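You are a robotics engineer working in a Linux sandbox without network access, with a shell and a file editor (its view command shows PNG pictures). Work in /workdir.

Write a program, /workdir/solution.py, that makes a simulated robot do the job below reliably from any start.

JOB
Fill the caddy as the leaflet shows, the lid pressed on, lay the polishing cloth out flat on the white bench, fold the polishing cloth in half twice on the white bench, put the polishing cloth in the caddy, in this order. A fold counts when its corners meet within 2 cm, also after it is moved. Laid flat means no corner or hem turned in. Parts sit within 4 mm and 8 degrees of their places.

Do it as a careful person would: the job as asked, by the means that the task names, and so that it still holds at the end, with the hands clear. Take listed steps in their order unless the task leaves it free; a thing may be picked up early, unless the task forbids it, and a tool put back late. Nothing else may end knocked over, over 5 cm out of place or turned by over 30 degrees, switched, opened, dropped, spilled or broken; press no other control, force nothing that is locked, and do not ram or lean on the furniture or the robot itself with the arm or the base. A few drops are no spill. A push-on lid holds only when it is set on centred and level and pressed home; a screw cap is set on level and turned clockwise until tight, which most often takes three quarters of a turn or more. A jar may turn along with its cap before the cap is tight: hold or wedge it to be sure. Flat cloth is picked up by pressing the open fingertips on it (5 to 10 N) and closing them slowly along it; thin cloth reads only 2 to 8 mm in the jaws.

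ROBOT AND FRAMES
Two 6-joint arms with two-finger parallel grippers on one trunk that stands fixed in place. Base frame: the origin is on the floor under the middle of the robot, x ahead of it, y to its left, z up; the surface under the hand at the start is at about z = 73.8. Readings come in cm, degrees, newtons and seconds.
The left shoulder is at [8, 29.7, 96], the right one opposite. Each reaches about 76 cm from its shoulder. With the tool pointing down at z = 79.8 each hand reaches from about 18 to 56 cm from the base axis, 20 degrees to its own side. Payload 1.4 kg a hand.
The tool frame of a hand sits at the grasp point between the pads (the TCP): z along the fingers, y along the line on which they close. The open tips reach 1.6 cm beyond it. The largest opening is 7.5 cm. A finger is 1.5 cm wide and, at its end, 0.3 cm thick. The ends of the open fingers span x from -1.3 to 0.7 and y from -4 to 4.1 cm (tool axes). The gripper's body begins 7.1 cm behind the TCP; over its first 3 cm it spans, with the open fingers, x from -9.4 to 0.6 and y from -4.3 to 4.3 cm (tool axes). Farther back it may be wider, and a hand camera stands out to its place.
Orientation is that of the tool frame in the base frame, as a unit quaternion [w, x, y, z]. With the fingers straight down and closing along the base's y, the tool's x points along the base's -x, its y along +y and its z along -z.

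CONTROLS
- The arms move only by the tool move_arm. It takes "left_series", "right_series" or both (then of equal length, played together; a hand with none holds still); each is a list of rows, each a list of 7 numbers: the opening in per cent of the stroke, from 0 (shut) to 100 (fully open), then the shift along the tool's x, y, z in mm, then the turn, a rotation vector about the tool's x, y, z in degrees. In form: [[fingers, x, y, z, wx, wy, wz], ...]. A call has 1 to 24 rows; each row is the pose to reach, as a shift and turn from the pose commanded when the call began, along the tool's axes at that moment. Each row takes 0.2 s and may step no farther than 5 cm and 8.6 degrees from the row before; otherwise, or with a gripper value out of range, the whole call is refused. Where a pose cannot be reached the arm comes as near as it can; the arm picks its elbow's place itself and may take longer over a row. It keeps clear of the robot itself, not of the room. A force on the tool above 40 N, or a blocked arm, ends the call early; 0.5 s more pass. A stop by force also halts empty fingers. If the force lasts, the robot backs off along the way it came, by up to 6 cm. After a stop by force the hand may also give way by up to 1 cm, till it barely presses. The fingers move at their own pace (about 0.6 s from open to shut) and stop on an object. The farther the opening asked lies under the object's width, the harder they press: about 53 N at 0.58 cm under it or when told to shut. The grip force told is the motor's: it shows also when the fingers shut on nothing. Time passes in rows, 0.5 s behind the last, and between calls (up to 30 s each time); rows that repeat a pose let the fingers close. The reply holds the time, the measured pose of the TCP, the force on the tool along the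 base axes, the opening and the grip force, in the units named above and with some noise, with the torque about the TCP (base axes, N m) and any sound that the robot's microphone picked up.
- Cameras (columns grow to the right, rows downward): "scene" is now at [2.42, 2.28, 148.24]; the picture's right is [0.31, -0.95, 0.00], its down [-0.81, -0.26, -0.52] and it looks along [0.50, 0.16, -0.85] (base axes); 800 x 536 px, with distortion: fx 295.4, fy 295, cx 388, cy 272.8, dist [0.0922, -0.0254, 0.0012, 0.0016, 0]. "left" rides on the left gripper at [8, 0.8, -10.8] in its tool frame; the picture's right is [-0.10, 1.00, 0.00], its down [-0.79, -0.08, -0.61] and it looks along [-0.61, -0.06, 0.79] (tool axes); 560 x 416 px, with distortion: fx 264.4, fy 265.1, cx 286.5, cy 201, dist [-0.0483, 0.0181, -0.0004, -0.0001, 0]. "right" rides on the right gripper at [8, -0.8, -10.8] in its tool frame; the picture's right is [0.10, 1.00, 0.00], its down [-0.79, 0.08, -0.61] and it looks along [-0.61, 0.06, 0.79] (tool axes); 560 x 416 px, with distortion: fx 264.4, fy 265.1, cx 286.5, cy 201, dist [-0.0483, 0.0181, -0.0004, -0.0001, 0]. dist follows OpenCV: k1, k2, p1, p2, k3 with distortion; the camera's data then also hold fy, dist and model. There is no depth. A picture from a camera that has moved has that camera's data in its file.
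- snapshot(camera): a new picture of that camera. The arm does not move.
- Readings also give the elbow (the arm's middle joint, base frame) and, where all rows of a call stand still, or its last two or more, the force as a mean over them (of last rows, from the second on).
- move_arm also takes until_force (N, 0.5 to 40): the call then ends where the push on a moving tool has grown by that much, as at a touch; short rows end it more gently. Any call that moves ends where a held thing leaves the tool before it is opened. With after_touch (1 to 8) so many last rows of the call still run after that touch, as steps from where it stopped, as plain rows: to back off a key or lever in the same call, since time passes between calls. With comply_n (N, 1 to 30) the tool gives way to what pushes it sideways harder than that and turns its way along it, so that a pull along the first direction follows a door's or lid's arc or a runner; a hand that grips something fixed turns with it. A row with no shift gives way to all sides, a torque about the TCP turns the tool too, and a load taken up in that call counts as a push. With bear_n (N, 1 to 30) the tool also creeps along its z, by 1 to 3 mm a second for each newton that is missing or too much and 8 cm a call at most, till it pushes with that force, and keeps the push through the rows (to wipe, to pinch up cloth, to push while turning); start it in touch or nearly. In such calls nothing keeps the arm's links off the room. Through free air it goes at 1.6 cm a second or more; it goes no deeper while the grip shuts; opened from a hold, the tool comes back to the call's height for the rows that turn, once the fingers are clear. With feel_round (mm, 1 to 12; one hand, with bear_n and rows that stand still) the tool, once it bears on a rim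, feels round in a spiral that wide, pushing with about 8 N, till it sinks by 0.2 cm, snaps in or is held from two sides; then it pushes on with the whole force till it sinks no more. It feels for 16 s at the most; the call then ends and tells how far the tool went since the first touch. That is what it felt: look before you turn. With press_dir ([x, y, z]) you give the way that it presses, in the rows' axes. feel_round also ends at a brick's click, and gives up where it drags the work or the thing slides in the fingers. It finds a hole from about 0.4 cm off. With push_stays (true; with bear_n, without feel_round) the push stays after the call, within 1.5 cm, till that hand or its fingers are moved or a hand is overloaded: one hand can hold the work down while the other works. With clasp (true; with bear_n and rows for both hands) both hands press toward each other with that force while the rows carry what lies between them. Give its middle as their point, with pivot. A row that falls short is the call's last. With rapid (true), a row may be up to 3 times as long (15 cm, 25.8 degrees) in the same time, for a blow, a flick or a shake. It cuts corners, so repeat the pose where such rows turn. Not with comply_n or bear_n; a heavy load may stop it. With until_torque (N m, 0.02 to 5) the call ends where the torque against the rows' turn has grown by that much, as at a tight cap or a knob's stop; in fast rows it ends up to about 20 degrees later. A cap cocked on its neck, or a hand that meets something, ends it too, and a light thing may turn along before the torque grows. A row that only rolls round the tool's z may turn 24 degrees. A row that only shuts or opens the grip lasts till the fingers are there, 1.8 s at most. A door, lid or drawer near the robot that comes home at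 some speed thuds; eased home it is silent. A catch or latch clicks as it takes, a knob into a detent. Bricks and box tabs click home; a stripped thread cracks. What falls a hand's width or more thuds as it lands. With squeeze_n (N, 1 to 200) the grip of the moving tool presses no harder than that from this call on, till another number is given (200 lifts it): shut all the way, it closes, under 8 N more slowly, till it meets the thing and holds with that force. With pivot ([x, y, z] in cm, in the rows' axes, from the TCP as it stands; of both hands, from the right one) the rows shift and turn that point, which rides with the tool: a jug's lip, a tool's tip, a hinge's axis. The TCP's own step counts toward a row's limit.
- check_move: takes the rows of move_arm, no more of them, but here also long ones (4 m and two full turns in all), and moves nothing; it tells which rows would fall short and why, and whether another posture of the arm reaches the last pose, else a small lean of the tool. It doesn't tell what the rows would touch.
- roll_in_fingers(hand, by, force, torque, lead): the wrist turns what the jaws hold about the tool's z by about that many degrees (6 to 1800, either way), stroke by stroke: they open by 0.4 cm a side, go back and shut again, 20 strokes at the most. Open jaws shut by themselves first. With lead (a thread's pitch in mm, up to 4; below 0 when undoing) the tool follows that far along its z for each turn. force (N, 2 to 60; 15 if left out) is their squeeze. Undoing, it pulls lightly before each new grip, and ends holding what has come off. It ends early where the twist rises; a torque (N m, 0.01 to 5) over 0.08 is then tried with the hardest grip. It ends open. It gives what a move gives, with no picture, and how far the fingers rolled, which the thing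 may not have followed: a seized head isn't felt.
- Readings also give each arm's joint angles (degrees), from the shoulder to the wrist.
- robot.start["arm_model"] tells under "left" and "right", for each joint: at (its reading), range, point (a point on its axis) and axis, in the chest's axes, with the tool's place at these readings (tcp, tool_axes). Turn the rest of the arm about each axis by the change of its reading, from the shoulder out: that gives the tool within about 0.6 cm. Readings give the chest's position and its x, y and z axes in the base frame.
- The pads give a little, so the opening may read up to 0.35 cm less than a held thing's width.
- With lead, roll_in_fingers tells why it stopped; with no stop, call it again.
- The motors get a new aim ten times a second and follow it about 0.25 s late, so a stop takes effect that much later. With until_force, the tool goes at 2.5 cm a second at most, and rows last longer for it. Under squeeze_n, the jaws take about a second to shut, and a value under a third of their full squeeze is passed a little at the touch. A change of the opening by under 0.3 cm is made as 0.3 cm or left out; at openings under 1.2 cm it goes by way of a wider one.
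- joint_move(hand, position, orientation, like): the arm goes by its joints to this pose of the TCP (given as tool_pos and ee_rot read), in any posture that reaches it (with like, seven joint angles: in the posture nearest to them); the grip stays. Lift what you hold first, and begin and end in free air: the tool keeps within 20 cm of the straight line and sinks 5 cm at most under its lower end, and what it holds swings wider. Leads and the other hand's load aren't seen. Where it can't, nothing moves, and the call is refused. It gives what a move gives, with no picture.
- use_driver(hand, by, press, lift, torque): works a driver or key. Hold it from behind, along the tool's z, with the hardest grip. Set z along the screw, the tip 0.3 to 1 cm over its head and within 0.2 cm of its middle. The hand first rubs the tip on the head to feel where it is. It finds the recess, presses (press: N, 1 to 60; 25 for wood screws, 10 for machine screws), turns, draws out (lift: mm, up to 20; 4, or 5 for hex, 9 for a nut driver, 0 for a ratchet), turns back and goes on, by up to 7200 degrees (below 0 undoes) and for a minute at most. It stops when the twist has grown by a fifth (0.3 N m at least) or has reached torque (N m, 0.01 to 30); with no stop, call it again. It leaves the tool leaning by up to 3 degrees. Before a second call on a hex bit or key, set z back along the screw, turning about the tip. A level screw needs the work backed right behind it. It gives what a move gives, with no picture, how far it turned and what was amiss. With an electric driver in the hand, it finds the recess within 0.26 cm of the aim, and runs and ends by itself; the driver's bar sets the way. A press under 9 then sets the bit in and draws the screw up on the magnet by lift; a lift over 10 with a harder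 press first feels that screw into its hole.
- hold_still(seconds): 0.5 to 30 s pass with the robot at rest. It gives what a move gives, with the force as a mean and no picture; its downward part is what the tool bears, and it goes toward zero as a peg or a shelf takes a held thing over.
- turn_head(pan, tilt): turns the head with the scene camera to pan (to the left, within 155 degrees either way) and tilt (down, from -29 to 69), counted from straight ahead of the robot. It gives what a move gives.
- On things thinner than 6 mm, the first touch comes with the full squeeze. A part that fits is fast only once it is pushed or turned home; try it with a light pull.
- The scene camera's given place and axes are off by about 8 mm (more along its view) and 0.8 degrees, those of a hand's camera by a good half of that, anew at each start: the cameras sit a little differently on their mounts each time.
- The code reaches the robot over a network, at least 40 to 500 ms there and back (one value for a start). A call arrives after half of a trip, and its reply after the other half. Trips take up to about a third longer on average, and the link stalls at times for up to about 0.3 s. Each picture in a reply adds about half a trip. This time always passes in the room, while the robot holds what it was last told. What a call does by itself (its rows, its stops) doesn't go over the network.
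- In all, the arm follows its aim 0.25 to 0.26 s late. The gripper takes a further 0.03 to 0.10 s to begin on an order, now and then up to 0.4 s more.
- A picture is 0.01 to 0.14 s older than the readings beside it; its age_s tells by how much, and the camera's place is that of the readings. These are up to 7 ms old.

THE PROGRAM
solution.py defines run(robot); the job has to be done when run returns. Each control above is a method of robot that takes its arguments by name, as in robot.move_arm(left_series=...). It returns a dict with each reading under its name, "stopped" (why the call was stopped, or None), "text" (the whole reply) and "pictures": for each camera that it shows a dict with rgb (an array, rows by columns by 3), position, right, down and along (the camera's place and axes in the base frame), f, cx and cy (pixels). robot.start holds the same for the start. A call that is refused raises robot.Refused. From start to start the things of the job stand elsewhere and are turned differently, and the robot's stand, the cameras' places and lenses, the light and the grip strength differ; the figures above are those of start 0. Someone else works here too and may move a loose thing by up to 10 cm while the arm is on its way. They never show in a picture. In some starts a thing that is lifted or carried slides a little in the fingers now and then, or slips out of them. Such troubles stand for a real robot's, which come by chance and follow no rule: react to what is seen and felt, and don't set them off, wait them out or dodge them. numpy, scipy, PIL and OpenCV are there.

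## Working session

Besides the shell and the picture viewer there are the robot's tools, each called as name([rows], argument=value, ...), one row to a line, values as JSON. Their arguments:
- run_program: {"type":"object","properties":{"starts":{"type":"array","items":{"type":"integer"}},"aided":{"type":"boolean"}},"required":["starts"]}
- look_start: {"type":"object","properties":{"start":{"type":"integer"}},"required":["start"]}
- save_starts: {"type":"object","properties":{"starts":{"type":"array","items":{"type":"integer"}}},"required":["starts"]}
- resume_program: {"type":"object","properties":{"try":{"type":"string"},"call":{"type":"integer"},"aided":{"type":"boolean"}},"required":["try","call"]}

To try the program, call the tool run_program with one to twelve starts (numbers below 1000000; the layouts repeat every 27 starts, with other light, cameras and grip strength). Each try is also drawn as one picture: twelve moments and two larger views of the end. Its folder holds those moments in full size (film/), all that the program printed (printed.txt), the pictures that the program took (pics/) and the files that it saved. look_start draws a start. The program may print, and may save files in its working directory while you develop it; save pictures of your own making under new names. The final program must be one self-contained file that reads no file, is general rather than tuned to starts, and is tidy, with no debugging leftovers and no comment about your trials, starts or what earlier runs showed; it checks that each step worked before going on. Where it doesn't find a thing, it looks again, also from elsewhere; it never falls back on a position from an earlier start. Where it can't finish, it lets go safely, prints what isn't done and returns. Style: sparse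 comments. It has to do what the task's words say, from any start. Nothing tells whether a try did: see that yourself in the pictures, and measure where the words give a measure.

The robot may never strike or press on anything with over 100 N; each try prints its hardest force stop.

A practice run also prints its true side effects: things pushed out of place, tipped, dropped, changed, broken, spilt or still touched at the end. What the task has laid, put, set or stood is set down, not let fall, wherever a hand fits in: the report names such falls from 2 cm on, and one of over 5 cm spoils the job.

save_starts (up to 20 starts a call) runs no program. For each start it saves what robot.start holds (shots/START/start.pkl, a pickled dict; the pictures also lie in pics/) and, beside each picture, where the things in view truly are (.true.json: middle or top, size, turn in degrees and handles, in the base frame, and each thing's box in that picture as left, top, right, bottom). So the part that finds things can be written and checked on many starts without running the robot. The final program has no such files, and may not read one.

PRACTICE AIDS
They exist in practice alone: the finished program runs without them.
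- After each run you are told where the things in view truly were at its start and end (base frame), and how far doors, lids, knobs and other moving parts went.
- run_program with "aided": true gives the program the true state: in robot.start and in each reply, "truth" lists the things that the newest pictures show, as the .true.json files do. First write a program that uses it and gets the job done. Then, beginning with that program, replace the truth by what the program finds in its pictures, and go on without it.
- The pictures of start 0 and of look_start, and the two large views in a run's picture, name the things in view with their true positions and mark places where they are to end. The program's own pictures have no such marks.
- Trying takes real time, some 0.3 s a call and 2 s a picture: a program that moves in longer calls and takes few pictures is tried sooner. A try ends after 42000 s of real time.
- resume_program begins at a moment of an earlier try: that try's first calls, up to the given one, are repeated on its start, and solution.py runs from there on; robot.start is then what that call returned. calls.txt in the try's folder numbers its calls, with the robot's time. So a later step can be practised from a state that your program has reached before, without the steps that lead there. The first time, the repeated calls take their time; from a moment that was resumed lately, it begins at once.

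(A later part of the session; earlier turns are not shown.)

```bash
cd /workdir && ls && ls dev && wc -l dev/{kin,view,shapes,body,world,find,rig,parts,outline,hands,cloth,job}.py && ls -d */ | head -20 && ls tries 2>/dev/null | tail -20
```

```text
dev
pics
runs
shots
solution.py
start0
v
arm0.py
body.py
build.py
c1.py
c2.py
c3.py
c4.py
c5.py
cal1.py
cal2.py
cal3.py
cal3b.py
cal4.py
cal5.py
cdbg.py
cloth.py
cloth_flip.txt
cloth_hang.txt
debug.py
e1.py
e2.py
e3.py
e4.py
find.py
gs.py
h1.py
h2.py
h3.py
hands.py
hands_old.txt
job.py
k0.py
kin.py
lg
lib.py
mkstate.py
opt.py
outline.py
p1.py
parts.py
rig.py
sh.py
shapes.py
state.py
t1.py
t10.py
t11.py
t12.py
t2.py
t3.py
t4.py
t5.py
t6.py
t7.py
t8.py
t9.py
truth.py
util.py
view.py
world.py
x0.py
x1.py
x2.py
x3.py
x4.py
x5.py
x6.py
zo.py
   161 dev/kin.py
    64 dev/view.py
   256 dev/shapes.py
   159 dev/body.py
   182 dev/world.py
   175 dev/find.py
   253 dev/rig.py
   466 dev/parts.py
   157 dev/outline.py
   170 dev/hands.py
   388 dev/cloth.py
    26 dev/job.py
  2457 total
dev/
pics/
runs/
shots/
start0/
v/
```

```bash
cd /workdir && cat dev/cloth.py
```

```text
# ---------------------------------------------------------------- laying out and folding

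HANG = {1: 46.0, 2: 37.0}
HemGrip = namedtuple("HemGrip", "aside bite opening bank force thick short low release")
SINGLE = HemGrip(aside=1.0, bite=2.3, opening=3.8, bank=3, force=5, thick=0.55, short=1.2, low=0.9, release=1.4)
DOUBLE = HemGrip(aside=6.0, bite=4.6, opening=5.6, bank=6, force=8, thick=0.7, short=1.8, low=1.7, release=3.0)
FOURFOLD = HemGrip(aside=6.0, bite=5.4, opening=6.6, bank=10, force=8, thick=1.0, short=2.6, low=1.7, release=3.0)
ARC = ((17, 10, 0), (11, 9.5, 0.3), (5, 6, 0.7), (1.5, 2.2, 1), (0, 0, 1))
OVER_RIM = ((24, 20, 0), (22, 15, 0), (12, 10.5, 0.3), (5, 5.5, 0.7), (1.5, 2.2, 1), (0, 0, 1))


class Folder(Pincher):
    def __init__(self, robot):
        super().__init__(robot)
        self.stance, self.released, self.sides = {}, [], []

    # Seeing

    def see_cloth(self):
        """The cloth's outline on the bench, from the head."""
        zone = self.bench @ pose(p=[-12, 0, 0.1])
        self.park(watch=plane_grid(zone @ pose(p=[0, 16, 0]), (22, 30), 4).reshape(-1, 3))
        pan, tilt = self.state["head pan, tilt"]
        for turn in (0, 15, -15):
            if turn:
                self.read(self.robot.turn_head(pan=pan + turn, tilt=tilt))
            view = self.look()
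            for name in ("caddy", "stand"):
                if name not in self.world.on or self.observe(view, name, 0.6) < 0.35:
                    self.track(view, name)
            bare = ~view.hull(apply(inv(view.T) @ self.world.place("caddy"), SHAPES["caddy"].corners), 2)
            outline = Outline(view, zone, (27, 49), bare)
            if outline.area > 30:
                self.heap = heap_points(view, self.bench, bare)
                return outline
        raise Trouble("the cloth wasn't found")

    def close_look(self, hand, point):
        view = self.look(hand)
        for name in ("caddy", "stand"):
            if name in self.world.on and self.in_sight(view, name) > 0.7:
                self.observe(view, name, 0.65)
        outline = Outline(view, pose(self.bench[:3, :3], self.grounded(point) + UP * 0.15), (20, 20), ~self.cover(view, "bench"))
        dbg("close", self, view, outline)
        return outline

    def grounded(self, point):
        return np.r_[point[:2], self.world.level]

    def crowding(self, points):
        """How badly cloth at these points would lie."""
        inside = apply(inv(self.bench), points)[:, 0].min() + BENCH_HALF[0]
        return (max(0, 4.5 - self.distance(points + UP, ["cloth"]).min()) / 1.5) ** 2 + max(0, 2.5 - inside) ** 2

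    def find_site(self):
        """Where to lay the cloth so that each hand reaches two corners; x is the way from the robot."""
        def cost(T):
            total = self.crowding(apply(T, square)) + (heading(T[:3, 0]) / 70) ** 2
            for hand in HANDS:
                corners = apply(T, np.array([[-1, SIDE[hand], 0], [1, SIDE[hand], 0]]) * 13.5)
                far = norm((corners - arm_root(hand)) * LEVEL)
                wall = BENCH_HALF[1] - apply(inv(self.bench), corners)[:, 1]
                total += (np.maximum([(far - 50) / 9, (far - 66) / 1.5, (28 - far) / 4, (16 - wall) / 5], 0) ** 2).sum()
            return total

        square = plane_grid(pose(), [CLOTH_SIDE / 2] * 2, CLOTH_SIDE / 10).reshape(-1, 3)
        spots = plane_grid(pose(p=[-13, 19, 0]), (6, 12), 1.5).reshape(-1, 3)
        return min((self.bench @ pose(rot_z(turn), spot) for spot in spots for turn in range(-30, 111, 10)), key=cost)

    # Laying out

    def take(self, hand, stance, find, inward, opening, force, thick):
        """Pinches the cloth where a close look shows it to be. Gives the stance used."""
        self.hover(hand, stance, opening)
        for attempt in range(3):
            found = find(self.close_look(hand, stance[:3]))
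            if found is None:
                raise Slip("the cloth wasn't where it had been seen")
            found = moved(found, inward * 0.35 * attempt)
            if self.pinch(hand, found, force + 2 * attempt, inward * 1.5) and self.gap(hand) < thick:
                return found
            self.carry({hand: [moved(found, UP * 0.8)]}, 1.0)
            self.jaws(hand, opening)
            self.carry({hand: [drawn_back(found)]})
            self.sync(hand)
        raise Slip("the cloth wasn't gripped")

    def take_tip(self, hand, stance, tip):
        def find(outline):
            point = outline.tip(tip.point, tip.inward)
            if point is not None:
                return moved(stance, (point - tip.point) * LEVEL)
            return stance if outline.share(stance[:3] + BALL)[1] > 0.3 else None

        self.take(hand, stance, find, tip.inward, 4.0, 5, STROKE)

    def tip_stances(self, tips):
        """For pinching tips of the cloth. Two hands close across the line between them."""
        between, stances = np.mean([tip.point for tip in tips.values()], 0), {}
        for hand, tip in tips.items():
            along = unit(between - tip.point) if len(tips) == 2 else tip.inward
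            bite = tip.inward * 0.3 + along * 0.7 if tip.square > 0.3 and len(tips) == 2 else tip.inward * 1.5
            stances[hand] = stance_at(self.grounded(tip.point + bite), heading(along))
        return stances

    def lift_ways(self, starts, middle):
        """Ways from these stances up to over the site, and down again there."""
        between = np.mean([start[:3] for start in starts.values()], 0)
        turn = wrap(heading(self.site[:3, 1]) - heading(starts["left"][:3] - between)) if len(starts) == 2 else 0.0
        stages = ((between, 0, 0), (0.5 * (between + middle), 20, 0.3),
                  (self.site[:3, 3], HANG[len(starts)], 1), (self.site[:3, 3], 1, 1))
        return {hand: [stance_at(self.grounded(at) + UP * height + rot_z(share * turn) @ (start[:3] - between), start[3] + share * turn)
                       for at, height, share in stages] for hand, start in starts.items()}

    def best_hold(self, outline, luck):
        """The tips to lift the cloth by: best of all two free corners with a straight hem between them."""
        tips = [tip for tip in outline.vertices() if apply(inv(self.bench), tip.point + tip.inward * 1.9)[0] > 0.5 - BENCH_HALF[0]]
        worth = {}
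        for tip in tips:
            before = [square for point, square in self.released if norm((point - tip.point) * LEVEL) < 7]
            tip.square = max([tip.square] + [0.6 * square for square in before])
            worth[tip] = tip.square - 0.3 * bool(before) + luck()
        holds = [(worth[tip] - 0.7, {hand: tip}) for tip in tips for hand in HANDS]
        for a, b in itertools.permutations(tips, 2):
            span = norm(a.point - b.point) / CLOTH_SIDE
            if span > 0.4:
                hem = min(span, 1) * (0.5 + max(a.square, b.square)) / (1 + (outline.bulge(a, b) / 1.5) ** 2)
                holds.append((worth[a] + worth[b] + (hem if span < 1.07 else -1.0), {"left": a, "right": b}))
        best = (-np.inf, None, None)
        for value, hold in sorted(holds, key=lambda entry: -entry[0]):
            if value > best[0]:
                cost, ways = self.choose(self.lift_ways(self.tip_stances(hold), outline.points.mean(0)), 80, flip=0.5)
                dbg("hold", self, value, cost, hold)
                if value - 0.25 * cost > best[0]:
                    best = (value - 0.25 * cost, hold, ways)
        if best[1] is None:
            raise Trouble("no hand reaches the cloth")
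        return best[1:]

    def span(self):
        return norm(self.stance["left"][:3] - self.stance["right"][:3])

    def stretch(self):
        """Moves the hands apart till the cloth holds them back."""
        def spans():
            return self.span(), norm(self.tips("left") - self.tips("right"))

        def widen(by):
            self.carry({hand: [moved(self.stance[hand], self.site[:3, 1] * SIDE[hand] * by / 2)] for hand in HANDS})

        asked, got = spans()
        while asked - got < 1.7 and got < 41 and all(map(self.has_cloth, HANDS)):
            widen(1.6)
            asked, got = spans()
        dbg("stretch", self, asked, got)
        widen(got + 0.7 - asked)

    def plan_trail(self, turns, runs, half, inset, leeway, ending):
        """The best way to lower the hanging cloth while drawing it along, so that it trails out flat.

        Gives the ways, which go on as the ending says, and the corner that will lie behind each hand."""
        hands = [hand for hand in HANDS if self.has_cloth(hand)]
        across, trials = self.site[:3, 1], []
        drop = HANG[len(hands)] - 9
        for turn, aside, run, drag in itertools.product(turns, (0, 3, -3, 6, -6), runs, (10, 6, 2)):
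            way = rot_z(turn) @ self.site[:3, 0]
            middle = self.site[:3, 3] + way * run + across * aside
            strip = plane_grid(pose(rot_z(heading(way)), middle), half, 1)
            cost = self.crowding(strip.reshape(-1, 3)) + max(0, 2 - self.distance(strip[0] - way * drag + UP, ["cloth"]).min())
            cost += (aside / 4) ** 2 + (3 * run / np.ptp(runs)) ** 2 - 2 * abs(way @ across) - drag / 2
            trials.append((cost, way, middle - way * half[0], drag))
        best = (np.inf,)
        for cost, way, hem, drag in sorted(trials, key=lambda trial: trial[0]):
            if cost + 3 < best[0]:
                ways, corners = {}, {}
                for hand in hands:
                    out = across * SIDE[hand] * (len(hands) - 1)
                    corners[hand] = Corner(hem + out * half[1], -out, way)
                    azimuth, tilt = self.stance[hand][3:5]
                    azimuth += wrap(heading(way) + 90 - azimuth, 180)
                    ways[hand] = [stance_at(corners[hand].at(inset, -x * drag, drop + z), azimuth, tilt) for x, z in ((1, 4), (0.1, -0.5))]
                    ways[hand] += ending(corners[hand], azimuth)
                strain, ways = self.choose(ways, leeway, pinching=False)
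                best = min(best, (cost + strain, ways, corners), key=lambda plan: plan[0])
        if np.isinf(best[0]):
            raise Slip("there is no way to lay the cloth")
        dbg("lay", self, *best[:2])
        return best[1:]

    def settle(self, ways):
        """Goes to the start of the ways and lets the hanging cloth swing out."""
        self.carry({hand: way[:1] for hand, way in ways.items()}, 1.2, free=True)
        self.read(self.robot.hold_still(seconds=2.5))

    def lay(self, hands, turns):
        def ending(corner, azimuth):
            return [stance_at(corner.at(1, length - back, z), azimuth) for back, z in ((6, 4.5), (2.5, 1.5), (0, 0.8), (-5, 0.6))]

        length = HANG[len(hands)] - 9
        width = self.span() + 2 if len(hands) == 2 else 12.0
        ways, _ = self.plan_trail(turns, (0, -3, -6), (length / 2 + 1, width / 2), 1, 80, ending)
        self.settle(ways)
        self.carry({hand: way[1:-1] for hand, way in ways.items()})
        self.let_go({hand: way[-1] for hand, way in ways.items()})

    def spread(self, outline, luck):
        """Lifts the cloth by one or two tips and lays it down again, more open than before."""
        hold, ways = self.best_hold(outline, luck)
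        self.released = [(tip.point, 0.0) for tip in hold.values()]
        for hand in sorted(hold, key=lambda hand: -hold[hand].square):
            self.take_tip(hand, ways[hand][0], hold[hand])
        self.carry({hand: way[1:3] for hand, way in ways.items()})
        if len(hold) == 2:
            self.stretch()
        hands = [hand for hand in hold if self.has_cloth(hand)]
        if not hands:
            raise Slip("the cloth has slipped")
        self.park([hand for hand in hold if hand not in hands])
        turns = range(0, 360, 30)
        if len(hands) == 2:
            a, b = hold["left"].point, hold["right"].point
            turns = [180 * ((outline.points.mean(0) - a) @ left_of(a - b) < 0)]
        self.lay(hands, turns)
        self.released = [(self.stance[hand][:3], hold[hand].square) for hand in hands]

    # Folding

    def by_corner(self, outline, stance, corner):
        """The stance, gone along with a corner to where the outline shows that."""
        found = outline.corner(corner)
        dbg("corner", self, outline, corner, found)
        if found is None:
            return None
        offset = stance[:3] - corner.point
        return moved(stance, (found.at(offset @ corner.along, offset @ corner.inward) - stance[:3]) * LEVEL)

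    def hem_stance(self, corner, grip):
        """For pinching across a hem; banked, so that the outer finger gets under it."""
        point = self.grounded(corner.at(grip.aside, grip.bite - grip.opening / 2))
        return stance_at(point, heading(corner.along), bank=grip.bank * left_of(corner.along) @ corner.inward)

    def take_hem(self, hand, stance, corner, grip):
        return self.take(hand, stance, lambda seen: self.by_corner(seen, stance, corner),
                         corner.inward, grip.opening, grip.force, grip.thick)

    def take_layers(self, hand, way, corner, grip):
        """Lifts a hem of the folded cloth and sees that no layer stays behind."""
        start = self.take_hem(hand, way[0], corner, grip)
        self.carry({hand: way[1:2]}, 1.5, free=True)
        dbg("down", self, {hand: corner})
        stayed = self.close_look(hand, corner.point).share(np.array([corner.at(a, b) for a in (1.5, 3, 4.5) for b in (0, 1, 2)]))
        dbg("stayed", self, stayed)
        if stayed[1] > 0.6:
            self.carry({hand: [moved(start, UP + corner.inward)]}, 1.5)
            self.let_go({hand: moved(start, UP - corner.inward * 3)})
            raise Slip("a layer of the cloth stayed behind")

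    def onto(self, corner, grip, azimuth, course):
        """The way on which a held hem comes down onto a corner, with the fingers pointing ever more toward the cloth."""
        bank = BANK * np.sign(left_of(toward(azimuth)) @ corner.inward)
        return [stance_at(corner.at(grip.aside, grip.short + back, grip.low + z), azimuth, bank=bank * share) for back, z, share in course]

    def slip_off(self, ways, grip):
        """Ends the ways exactly, and draws the fingers off the hem."""
        self.carry({hand: way[-1:] for hand, way in ways.items()}, free=True)
        dbg("down", self, None)
        self.let_go({hand: moved(way[-1], -self.tool(hand)[:3, 2] * 4.5) for hand, way in ways.items()}, grip.release)
        dbg("down", self, None)

    def close_fold(self, ways, mates, grip):
        """Lays the held hem on the corners that it is to meet, as the hands see them."""
        self.carry({hand: way[1:-2] for hand, way in ways.items()}, 1.5, free=True)
        for hand, way in ways.items():
            end = self.by_corner(self.close_look(hand, mates[hand].point), way[-1], mates[hand])
            if end is not None:
                way += end - way[-1]
        if len(ways) == 2:
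            between = ways["left"][-1, :3] - ways["right"][-1, :3]
            for hand in HANDS:
                ways[hand][:, :3] += SIDE[hand] * (unit(between) * self.span() - between) / 2
        self.carry({hand: way[-2:] for hand, way in ways.items()}, 1.0, free=True)
        dbg("mates", self, mates)
        self.slip_off(ways, grip)

    def first_fold(self, outline, hems):
        """Lifts the cloth by a hem, trails half of it out and comes back. Gives the side on which the hems meet."""
        def ending(corner, azimuth):
            return self.onto(corner, SINGLE, azimuth, ((21, 11, 0),) + ARC)

        best = (np.inf,)
        for ends in hems:
            corners = dict(zip(HANDS, sorted(ends, key=lambda end: -end.point @ self.site[:3, 1])))
            starts = {hand: self.hem_stance(corners[hand], SINGLE) for hand in HANDS}
            cost, ways = self.choose(self.lift_ways(starts, outline.points.mean(0)), 24, flip=0.5)
            best = min(best, (cost, ways, corners), key=lambda plan: plan[0])
        if np.isinf(best[0]):
            raise Blocked("the cloth lies badly for folding")
        _, ways, corners = best
        dbg("lay", self, *best[:2])
        for hand in HANDS:
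            self.take_hem(hand, ways[hand][0], corners[hand], SINGLE)
        self.carry({hand: way[1:3] for hand, way in ways.items()})
        self.stretch()
        if not all(map(self.has_cloth, HANDS)):
            raise Slip("the cloth has slipped")
        ways, mates = self.plan_trail((0, 180), range(-9, 12, 3), (8, self.span() / 2 + SINGLE.aside - 0.4), SINGLE.aside, 24, ending)
        self.settle(ways)
        self.close_fold(ways, mates, SINGLE)
        return -mates["left"].inward

    def second_fold(self, outline, side):
        """Turns one end of the doubled cloth over onto the other. Gives the side on which they meet."""
        ends, best = [end.turned() for end in outline.hem(side)], (np.inf,)
        for hand, (corner, mate) in itertools.product(HANDS, (ends, ends[::-1])):
            start = self.hem_stance(corner, DOUBLE)
            way = [start, moved(start, corner.inward * 8 + UP * 8)] + self.onto(mate, DOUBLE, start[3], ARC)
            cost, ways = self.choose({hand: way}, 16, flip=0.5)
            cost += (max(0, norm((mate.point - arm_root("right")) * LEVEL) - 50) / 8) ** 2
            best = min(best, (cost, ways, hand, corner, mate), key=lambda plan: plan[0])
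        if np.isinf(best[0]):
            raise Blocked("the cloth lies badly for folding")
        dbg("lay", self, *best[:2])
        _, ways, hand, corner, mate = best
        self.take_layers(hand, ways[hand], corner, DOUBLE)
        self.close_fold(ways, {hand: mate}, DOUBLE)
        return corner.inward

    def stow(self, outline, sides):
        """Carries the folded cloth by its loose hems and trails it over the rim into the tray."""
        def path(corner, sense):
            caddy, start = self.world.place("caddy"), self.hem_stance(corner, FOURFOLD)
            turn = wrap(heading(caddy[:3, 0] * sense) - heading(corner.inward))
            along, inward = np.array([corner.along, corner.inward]) @ rot_z(turn).T
            place = Corner(apply(caddy, TRAY_MIDDLE) - (along + inward) * CLOTH_SIDE / 4, along, inward)
            lift = [moved(start, corner.inward * ahead + UP * z) for ahead, z in ((0, 0), (6, 7), (8, 22))]
            return lift + self.onto(place, FOURFOLD, start[3] + turn, OVER_RIM)

        best = (np.inf,)
        for hand, (side, other), sense in itertools.product(HANDS, (sides, sides[::-1]), (1, -1)):
            corner = max(outline.hem(side), key=lambda end: end.point @ other)
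            cost, ways = self.choose({hand: path(corner, sense)}, 16, flip=0.5)
            best = min(best, (cost, ways, hand, corner, sense), key=lambda plan: plan[0])
        if np.isinf(best[0]):
            raise Blocked("the folded cloth can't be brought to the caddy")
        dbg("lay", self, *best[:2])
        _, ways, hand, corner, sense = best
        way = ways[hand]
        self.take_layers(hand, way, corner, FOURFOLD)
        self.carry({hand: way[2:4]}, 1.5, free=True)
        view = self.look(hand)
        if not self.see_seat(view, None) and not self.track(view, "caddy"):
            self.track(self.look(), "caddy")
        dbg("down", self, {hand: corner})
        way[:, :3] = np.array(path(corner, sense))[:, :3]
        self.carry({hand: way[3:]}, 1.2, free=True)
        self.slip_off(ways, FOURFOLD)

    def put_down(self):
        """After a mishap: lowers what the hands hold of the cloth onto the bench."""
        hands = [hand for hand in HANDS if self.has_cloth(hand)]
        if hands:
            self.carry({hand: [np.r_[self.grounded(self.stance[hand]) + UP * 1.5, self.stance[hand][3:]]] for hand in hands})
            self.let_go({hand: self.stance[hand] for hand in hands})

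    def pack_cloth(self):
        """Takes the cloth on, step by step, from whatever state it is seen in."""
        sides, lays, astray, dice = self.sides, 0, False, np.random.default_rng(0)
        for _ in range(40):
            outline = self.see_cloth()
            dbg("cloth", self, outline, sides)
            while sides and outline.flaw(sides) > 1:
                sides.pop()
            self.site = self.find_site()
            try:
                if astray or (not sides and outline.flaw(sides) > 1 + 0.03 * lays):
                    sides[:], lays, astray = [], lays + 1, False
                    self.spread(outline, lambda: dice.normal(0, 0.03 * min(lays, 10)))
                elif len(sides) < 2:
                    sides.append(self.second_fold(outline, sides[0]) if sides else self.first_fold(outline, outline.hems()))
                else:
                    return self.stow(outline, sides)
            except Slip as slip:
                dbg("slip", self, slip)
                astray = isinstance(slip, Blocked)
                self.put_down()
        raise Trouble("the cloth isn't folded")
```

```bash
cd /workdir && cat dev/hands.py dev/outline.py dev/job.py
```

```text
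# ---------------------------------------------------------------- pinching and carrying cloth

PINCH_TILTS = (0, 12, -12, 24, 35, -24, 46, -35)
LEAST_GAP = 0.105
BANK = 50


def lowest_tip(R):
    """From the TCP to where the shut fingers would touch the bench."""
    tips = FINGER_OUTLINE[2:5] * [1, 0, 1] @ R.T
    weight = np.exp((tips[:, 2].min() - tips[:, 2]) / 0.25)
    return np.r_[(weight @ tips / weight.sum())[:2], tips[:, 2].min()]


def stance_at(point, azimuth, tilt=0.0, bank=0.0):
    return np.r_[point, azimuth, tilt, bank]


def moved(stance, shift):
    return np.r_[stance[:3] + shift, stance[3:]]


def drawn_back(stance):
    """From where the hand's camera has the spot in view."""
    return moved(stance, (UP - toward(stance[3]) * np.tan(np.radians(max(stance[4], 0)))) * 5.5)


def arm_balls(hand, q):
    centres, radii = limb_balls(hand, q)
    return np.c_[np.vstack([centres, apply(fk(hand, q), [[-4.4, 0, -8], [-1, 0, -2]])]), np.r_[radii, 5.5, 2.5]]


def apart(a, b):
    return (spatial.distance.cdist(a[:, :3], b[:, :3]) - a[:, 3:] - b[:, 3]).min()


class Pincher(Packer):
    """Works with stances: the fingertips' place, then the tool's azimuth, tilt and bank."""

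    def reach(self, hand, stance):
        """Joint readings for a stance, and how far the fingers have to lean outward to get there."""
        ahead = heading(stance[:3] - arm_root(hand))
        axes = rot_z(np.clip(stance[3] - ahead, -118, 118)) @ rot_x(stance[5]) @ tool_axes(0, stance[4])

        def leaning(lean):
            R = rot_z(ahead) @ rot_y(-lean) @ axes
            T = pose(R, stance[:3] - lowest_tip(R))
            q = self.solve(hand, T, False)
            slack = np.minimum(q - JOINT_MIN - [0, 0, 7, 0, 0, 0], JOINT_MAX - q)[1:5].min()
            return q, 0.0 if slack > 2.5 else 0.01 + norm((self.world.tool(hand, q) - T)[:3, 3])

        misses = {}
        for lean in range(0, 100, 8):
            q, misses[lean] = leaning(lean)
            if not misses[lean]:
                for less in (4, 2, 1) if lean else ():
                    nearer, miss = leaning(lean - less)
                    q, lean = (q, lean) if miss else (nearer, lean - less)
                return q, lean
        lean = min(misses, key=misses.get)
        return leaning(lean)[0], lean if misses[lean] < 0.1 else np.inf

    def tips(self, hand):
        tool = self.tool(hand)
        return tool[:3, 3] + lowest_tip(tool[:3, :3])

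    def strain(self, hand, way, pinching):
        """How awkward it is for one arm to pass through these stances, and its joint readings on the way."""
        qs, cost = [], 0.0
        for stance in way:
            q, lean = self.reach(hand, stance)
            low = stance[2] < self.world.level + 2.5
            twisted = max(abs(stance[3] - heading(stance[:3] - arm_root(hand))), abs(q[5]) + 2, 100) - 100
            if np.isinf(lean) or (low and twisted > 17) or (pinching and not qs and lean > 3):
                return np.inf, None
            qs.append(q)
            cost += (lean / (35 if low else 200)) ** 2 + (twisted / (25 if low else 60)) ** 2
        room = self.room(hand, qs, 1.5 if way[-1, 5] else 4.0, skip=[OTHER[hand], "cloth"]).min()
        return cost + 6 * max(0, 1 - room) if room > 0.2 else np.inf, qs

    def choose(self, ways, leeway, pinching=True, flip=0.0):
        """Turns each hand within the leeway, and tilts it, so that its way can be gone. Gives (cost, ways)."""
        found = {}
        for hand, way in ways.items():
            way, found[hand] = np.array(way), []
            roll = way[0, 3] - heading(way[0, :3] - arm_root(hand))
            trials = [(2 * (off / leeway) ** 2 + ((tilt - way[0, 4]) / 45) ** 2 + flip * turn / 180 + 8 * (1 - bank / BANK) ** 1.5,
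                       off, turn, tilt, bank)
                      for off in np.linspace(-leeway, leeway, 9 if leeway > 30 else 5) for turn in (0, 180)[:1 + pinching]
                      for tilt in PINCH_TILTS for bank in (BANK, 40, 30, 15)[:4 if way[-1, 5] else 1]]
            for cost, off, turn, tilt, bank in sorted(trials):
                azimuths = way[:, 3] + (wrap(roll + off + turn) - roll if pinching else off)
                trial = np.c_[way[:, :3], azimuths, [tilt] * len(way), np.clip(way[:, 5], -bank, bank) * (-1 if turn else 1)]
                strain, qs = self.strain(hand, trial, pinching)
                if strain < np.inf:
                    found[hand].append((cost + strain, {hand: trial}, [arm_balls(hand, q) for q in qs]))
                if len(found[hand]) >= 16 * len(ways):
                    break
            if not found[hand]:
                return np.inf, None
        if len(ways) == 1:
            return min(found[hand], key=lambda option: option[0])[:2]
        best = (np.inf, None)
        for a, b in sorted(itertools.product(*found.values()), key=lambda pair: pair[0][0] + pair[1][0]):
            if a[0] + b[0] < best[0]:
                between = min(map(apart, a[2], b[2]))
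                cost = a[0] + b[0] + 0.3 * max(0, 8 - between) ** 2
                if between > 5.6 and cost < best[0]:
                    best = (cost, {**a[1], **b[1]})
        return best

    def carry(self, ways, step=2.0, free=False):
        """Takes the hands together through their stances."""
        rows = {hand: [] for hand in ways}
        for goals in zip(*ways.values()):
            changes = np.array([goal - self.stance[hand] for hand, goal in zip(ways, goals)])
            count = int(max(norm(changes[:, :3]).max() / step, np.abs(changes[:, 3:]).max() / 6)) + 1
            for hand, goal in zip(ways, goals):
                between = np.linspace(self.stance[hand], goal, count + 1)[1:]
                rows[hand] += [(self.reach(hand, stance)[0], self.grip[hand]) for stance in between]
                self.stance[hand] = goal
        for _ in range(3):
            why = self.follow(rows, free)
            if not why or "left the tool" not in why:
                break
            done = np.argmin(sum(norm(np.array([q for q, _ in rows[hand]]) - self.q[hand]) for hand in ways))
            rows = {hand: series[done:] for hand, series in rows.items()}
        return why

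    def hover(self, hand, stance, opening):
        self.stance[hand] = drawn_back(stance)
        if self.travel(hand, self.reach(hand, self.stance[hand])[0], opening):
            raise Slip(f"the {hand} hand didn't get to the cloth")

    def touch(self, hand, stance, force):
        """Sets the fingertips down and presses on."""
        self.carry({hand: [moved(stance, UP * 3), moved(stance, UP * 1.4)]}, 1.2, free=True)
        dbg("touch", self, hand, self.tips(hand) - self.stance[hand][:3])
        if norm((self.tips(hand) - stance[:3]) * LEVEL) > 0.2:
            self.carry({hand: [moved(stance, UP * 1.1)]}, free=True)
        self.carry({hand: [stance]}, 0.5)
        for _ in range(3):
            q = self.reach(hand, stance)[0]
            self.play({hand: [(self.pushing(hand, q, -UP * force), self.grip[hand])] * 2})
            sunk = stance[2] - self.tips(hand)[2]
            if sunk < 0.2:
                break
            stance = moved(stance, -UP * sunk)
        dbg("touch", self, hand, self.tips(hand) - self.stance[hand][:3])

    def pinch(self, hand, stance, force, lead):
        """Pinches the cloth up and lifts it a little along the lead. Tells whether the jaws have it."""
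        self.touch(hand, stance, force)
        self.jaws(hand, 0.0, 2, squeeze_n=20)
        self.carry({hand: [moved(stance, UP * 2 + lead)]}, 1.0)
        dbg("pinch", self, hand, self.gap(hand), stance[3:])
        return self.has_cloth(hand)

    def has_cloth(self, hand):
        return self.grip[hand] == 0 and self.gap(hand) > LEAST_GAP

    def let_go(self, ends, opening=2.4):
        """Opens the jaws and strokes on to the end stances, which lays down what they held."""
        dbg("peek", self, ends)
        self.play({hand: [(self.order[hand], opening)] * 2 for hand in ends})
        self.carry({hand: [end] for hand, end in ends.items()}, 0.7)
        dbg("peek", self, ends)
        self.carry({hand: [moved(end, UP * 8)] for hand, end in ends.items()}, 1.5)


# ---------------------------------------------------------------- the cloth's outline

CLOTH_SIDE = 29.7
LEVEL = np.array([1.0, 1.0, 0.0])


def left_of(v):
    return np.cross(UP, v)


class Vertex:
    """A tip of the outline; square tells how much it looks like a free corner of the cloth."""

    def __init__(self, index, point, inward, square):
        self.index, self.point, self.inward, self.square = index, point, inward, square


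class Corner:
    """A square corner, with the ways along one of its hems and inward from that hem."""

    def __init__(self, point, along, inward):
        self.point, self.along, self.inward = point, along, inward

    def at(self, along, inward, up=0.0):
        return self.point + self.along * along + self.inward * inward + UP * up

    def turned(self):
        return Corner(self.point, self.inward, self.along)


class Outline:
    """The cloth's rim in one picture, laid onto a level plane; it runs anticlockwise."""

    CELL, STEP = 0.125, 0.25

    def __init__(self, view, plane, half, bare):
        self.plane, self.half = plane, np.array(half, float)
        grid = plane_grid(plane, half, self.CELL)
        px = view.project(grid)
        self.known = view.shows(px) & (apply(inv(view.T), grid)[..., 2] > 1) & (sample(np.float32(bare), px) > 0.5)
        r, g, b = cv2.split(view.smooth / view.white.astype(np.float32))
        rich = (np.minimum(r, g) - b) / (0.5 * (r + g) + 0.04)
        rough = cloth_mask(view, bare & view.clear)
        full = np.median(rich[rough]) if rough.any() else 1.0
        near = cv2.dilate(np.uint8(rough), np.ones((5, 5), np.uint8))
        self.mask = ndimage.binary_fill_holes((sample(rich * near, px) > 0.42 * full) & self.known)
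        self.area = self.mask.sum() * self.CELL ** 2
        self.inside = cv2.distanceTransform(np.uint8(np.pad(self.known, 1)), cv2.DIST_L2, 3)[1:-1, 1:-1] * self.CELL
        rims = cv2.findContours(np.uint8(self.mask), cv2.RETR_EXTERNAL, cv2.CHAIN_APPROX_NONE)[0]
        self.rims = [self.trace(rim) for rim in sorted(rims, key=cv2.contourArea, reverse=True) if len(rim) > 50]
        self.points, self.seen = self.rims[0] if self.rims else (np.zeros((0, 3)), np.zeros(0, bool))

    def trace(self, rim):
        cells = rim[::-1 if cv2.contourArea(rim, True) > 0 else 1, 0, ::-1].astype(float)
        cells = ndimage.gaussian_filter1d(cells, 1.2, axis=0, mode="wrap")
        run = np.r_[0, np.cumsum(norm(np.diff(cells, axis=0)))] * self.CELL
        cells = np.column_stack([np.interp(np.arange(0, run[-1], self.STEP), run, c) for c in cells.T])
        return self.place(cells), sample(self.inside, cells[:, ::-1]) > 0.4

    def place(self, cells):
        return apply(self.plane, np.c_[cells * self.CELL - self.half, np.zeros(len(cells))])

    def share(self, points):
        """How many of these points show, and how many of those show cloth, as shares."""
        px = ((apply(inv(self.plane), points)[:, :2] + self.half) / self.CELL)[:, ::-1]
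        known = sample(self.inside, px) > 0.2
        return known.mean(), (sample(np.float32(self.mask), px) * known).sum() / max(known.sum(), 1)

    def stretch(self, index, first, last):
        return self.points[(index + np.arange(round(first / self.STEP), round(last / self.STEP) + 1)) % len(self.points)]

    def vertices(self):
        P, found = self.points, []
        legs = [unit(np.roll(P, -k * 10, 0) - P) for k in (1, -1)]
        bend = np.degrees(np.arctan2(np.cross(legs[0], legs[1])[:, 2], (legs[0] * legs[1]).sum(1))) % 360
        for i in np.flatnonzero((bend == ndimage.minimum_filter1d(bend, 17, mode="wrap")) & (bend < 145) & self.seen):
            ahead, behind = self.stretch(i, 0.75, 6), self.stretch(i, -6, -0.75)[::-1]
            ways = [unit(leg[-1] - leg[0]) for leg in (ahead, behind)]
            crooked = max(np.abs((leg - leg[0]) @ left_of(way)).max() for leg, way in zip((ahead, behind), ways))
            angle = np.degrees(np.arccos(ways[0] @ ways[1]))
            flaws = ((angle - 90) / 16) ** 2 + ((bend[i] - 94) / 18) ** 2 + (crooked / 0.4) ** 2
            found.append(Vertex(i, P[i], unit(legs[0][i] + legs[1][i]), 1 / (1 + flaws)))
        return found

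    def bulge(self, a, b):
        """How far the rim strays from the straight line between two vertices."""
        count = len(self.points)
        between = self.points[(a.index + np.linspace(0, wrap(b.index - a.index, count), 40).astype(int)) % count]
        return np.abs((between - a.point) @ left_of(unit(b.point - a.point))).max()

    def quad(self):
        """The corners, anticlockwise, of the four straight sides that fit the rim best."""
        P, normals, offsets = self.points, [], []
        way = unit(np.roll(P, -8, 0) - np.roll(P, 8, 0))
        yaw = np.degrees(np.angle(np.exp(4j * np.arctan2(way[:, 1], way[:, 0])).sum())) / 4
        for along in map(toward, yaw + np.arange(0, 360, 90)):
            x, y = (P[way @ along >= min(0.8, np.sort(way @ along)[-3])] @ axis for axis in (along, left_of(along)))
            slope, offset = 0.0, np.median(y)
            for scale in (1.0, 0.5, 0.3):
                slope, offset = np.polyfit(x, y, 1, w=1 / np.hypot(scale, y - slope * x - offset))
            normals.append((left_of(along) - slope * along)[:2])
            offsets.append(offset)
        return np.array([np.r_[np.linalg.pinv([normals[k - 1], normals[k]]) @ [offsets[k - 1], offsets[k]], P[0, 2]] for k in range(4)])

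    def hems(self):
        """Each side's two corners, anticlockwise."""
        quad = self.quad()
        return [(Corner(a, unit(b - a), left_of(unit(b - a))), Corner(b, unit(a - b), left_of(unit(b - a))))
                for a, b in zip(quad, np.roll(quad, -1, 0))]

    def hem(self, side):
        return min(self.hems(), key=lambda ends: ends[0].inward @ side)

    def flaw(self, sides):
        """Over 1 if this isn't the flat cloth, halved once toward each of the sides."""
        hems = self.hems()
        wrong = [norm(a.point - b.point) - CLOTH_SIDE / (1 + any(abs(a.along @ side) > 0.7 for side in sides)) for a, b in hems]
        lack = spatial.distance.cdist([a.point for a, _ in hems], self.points).min(1).max()
        stray = np.abs(np.min([(self.points - a.point) @ a.inward for a, _ in hems], 0)).max()
        dbg("flaw", self, wrong, lack, stray)
        return max(np.abs(wrong).max() / 1.3, lack / 1.4, stray / 1.3)

    def tip(self, point, inward, within=3.5):
        """The outermost seen point of the rim near this one, or None."""
        best = None
        for P, seen in self.rims:
            depth = (P - point) @ inward
            peak = depth == ndimage.minimum_filter1d(depth, 17, mode="wrap")
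            for p in P[peak & ndimage.minimum_filter1d(seen, 3, mode="wrap") & (norm((P - point) * LEVEL) < within)]:
                best = p if best is None or norm(p - point) < norm(best - point) else best
        return best

    def corner(self, near):
        """Finds a square corner again by its hem and, if that shows, its other edge; or gives None."""
        if not self.rims:
            return None
        P = np.vstack([P[seen] for P, seen in self.rims])
        N = np.vstack([left_of(unit(np.roll(P, -3, 0) - np.roll(P, 3, 0)))[seen] for P, seen in self.rims])
        point, legs = near.point, np.array([near.along, near.inward])
        for band in (6.0, 3.5, 2.0, 1.0, 0.6, 0.5):
            local = (P - point) @ legs.T
            rows, misses = [np.diag([0.05, 0.05, 6.0])], [np.zeros(3)]
            for k in (0, 1):
                on = (np.abs(local[:, 1 - k]) < band) & (N @ legs[1 - k] > 0.9)
                on &= (local[:, k] > 1 - band) & (local[:, k] < 9)
                on &= on.sum() >= 5
                if not k and not on.any():
                    return None
                weight = 1 / np.hypot(1, local[on, k] / 4) / np.hypot(1, 3 * local[on, 1 - k] / band)
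                turn = local[on, k] * (left_of(legs[k]) @ legs[1 - k])
                rows.append(np.c_[np.tile(legs[1 - k, :2], (on.sum(), 1)), turn] * weight[:, None])
                misses.append(local[on, 1 - k] * weight)
            dx, dy, turn = np.linalg.lstsq(np.vstack(rows), np.concatenate(misses), rcond=None)[0]
            point, legs = point + [dx, dy, 0], legs @ rot_z(np.degrees(turn)).T
        return Corner(point, *legs)


# ---------------------------------------------------------------- the job

def run(robot):
    rig = Folder(robot)
    undone = list(PARTS) + ["cloth"]
    try:
        rig.find_room()
        for hand in HANDS:
            rig.calibrate(hand)
        for name in PARTS:
            rig.fit(name)
            dbg("stage", rig, name)
            undone.remove(name)
        rig.pack_cloth()
        undone.remove("cloth")
    except (Trouble, robot.Refused) as trouble:
        print(f"Stopped, as {trouble}. Not packed: {', '.join(undone)}.")
        with contextlib.suppress(Trouble, robot.Refused):
            for hand in HANDS:
                rig.unload(hand)
            rig.put_down()
    if "bench" in rig.world.slot:
        rig.park()
    dbg("end", rig)
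```

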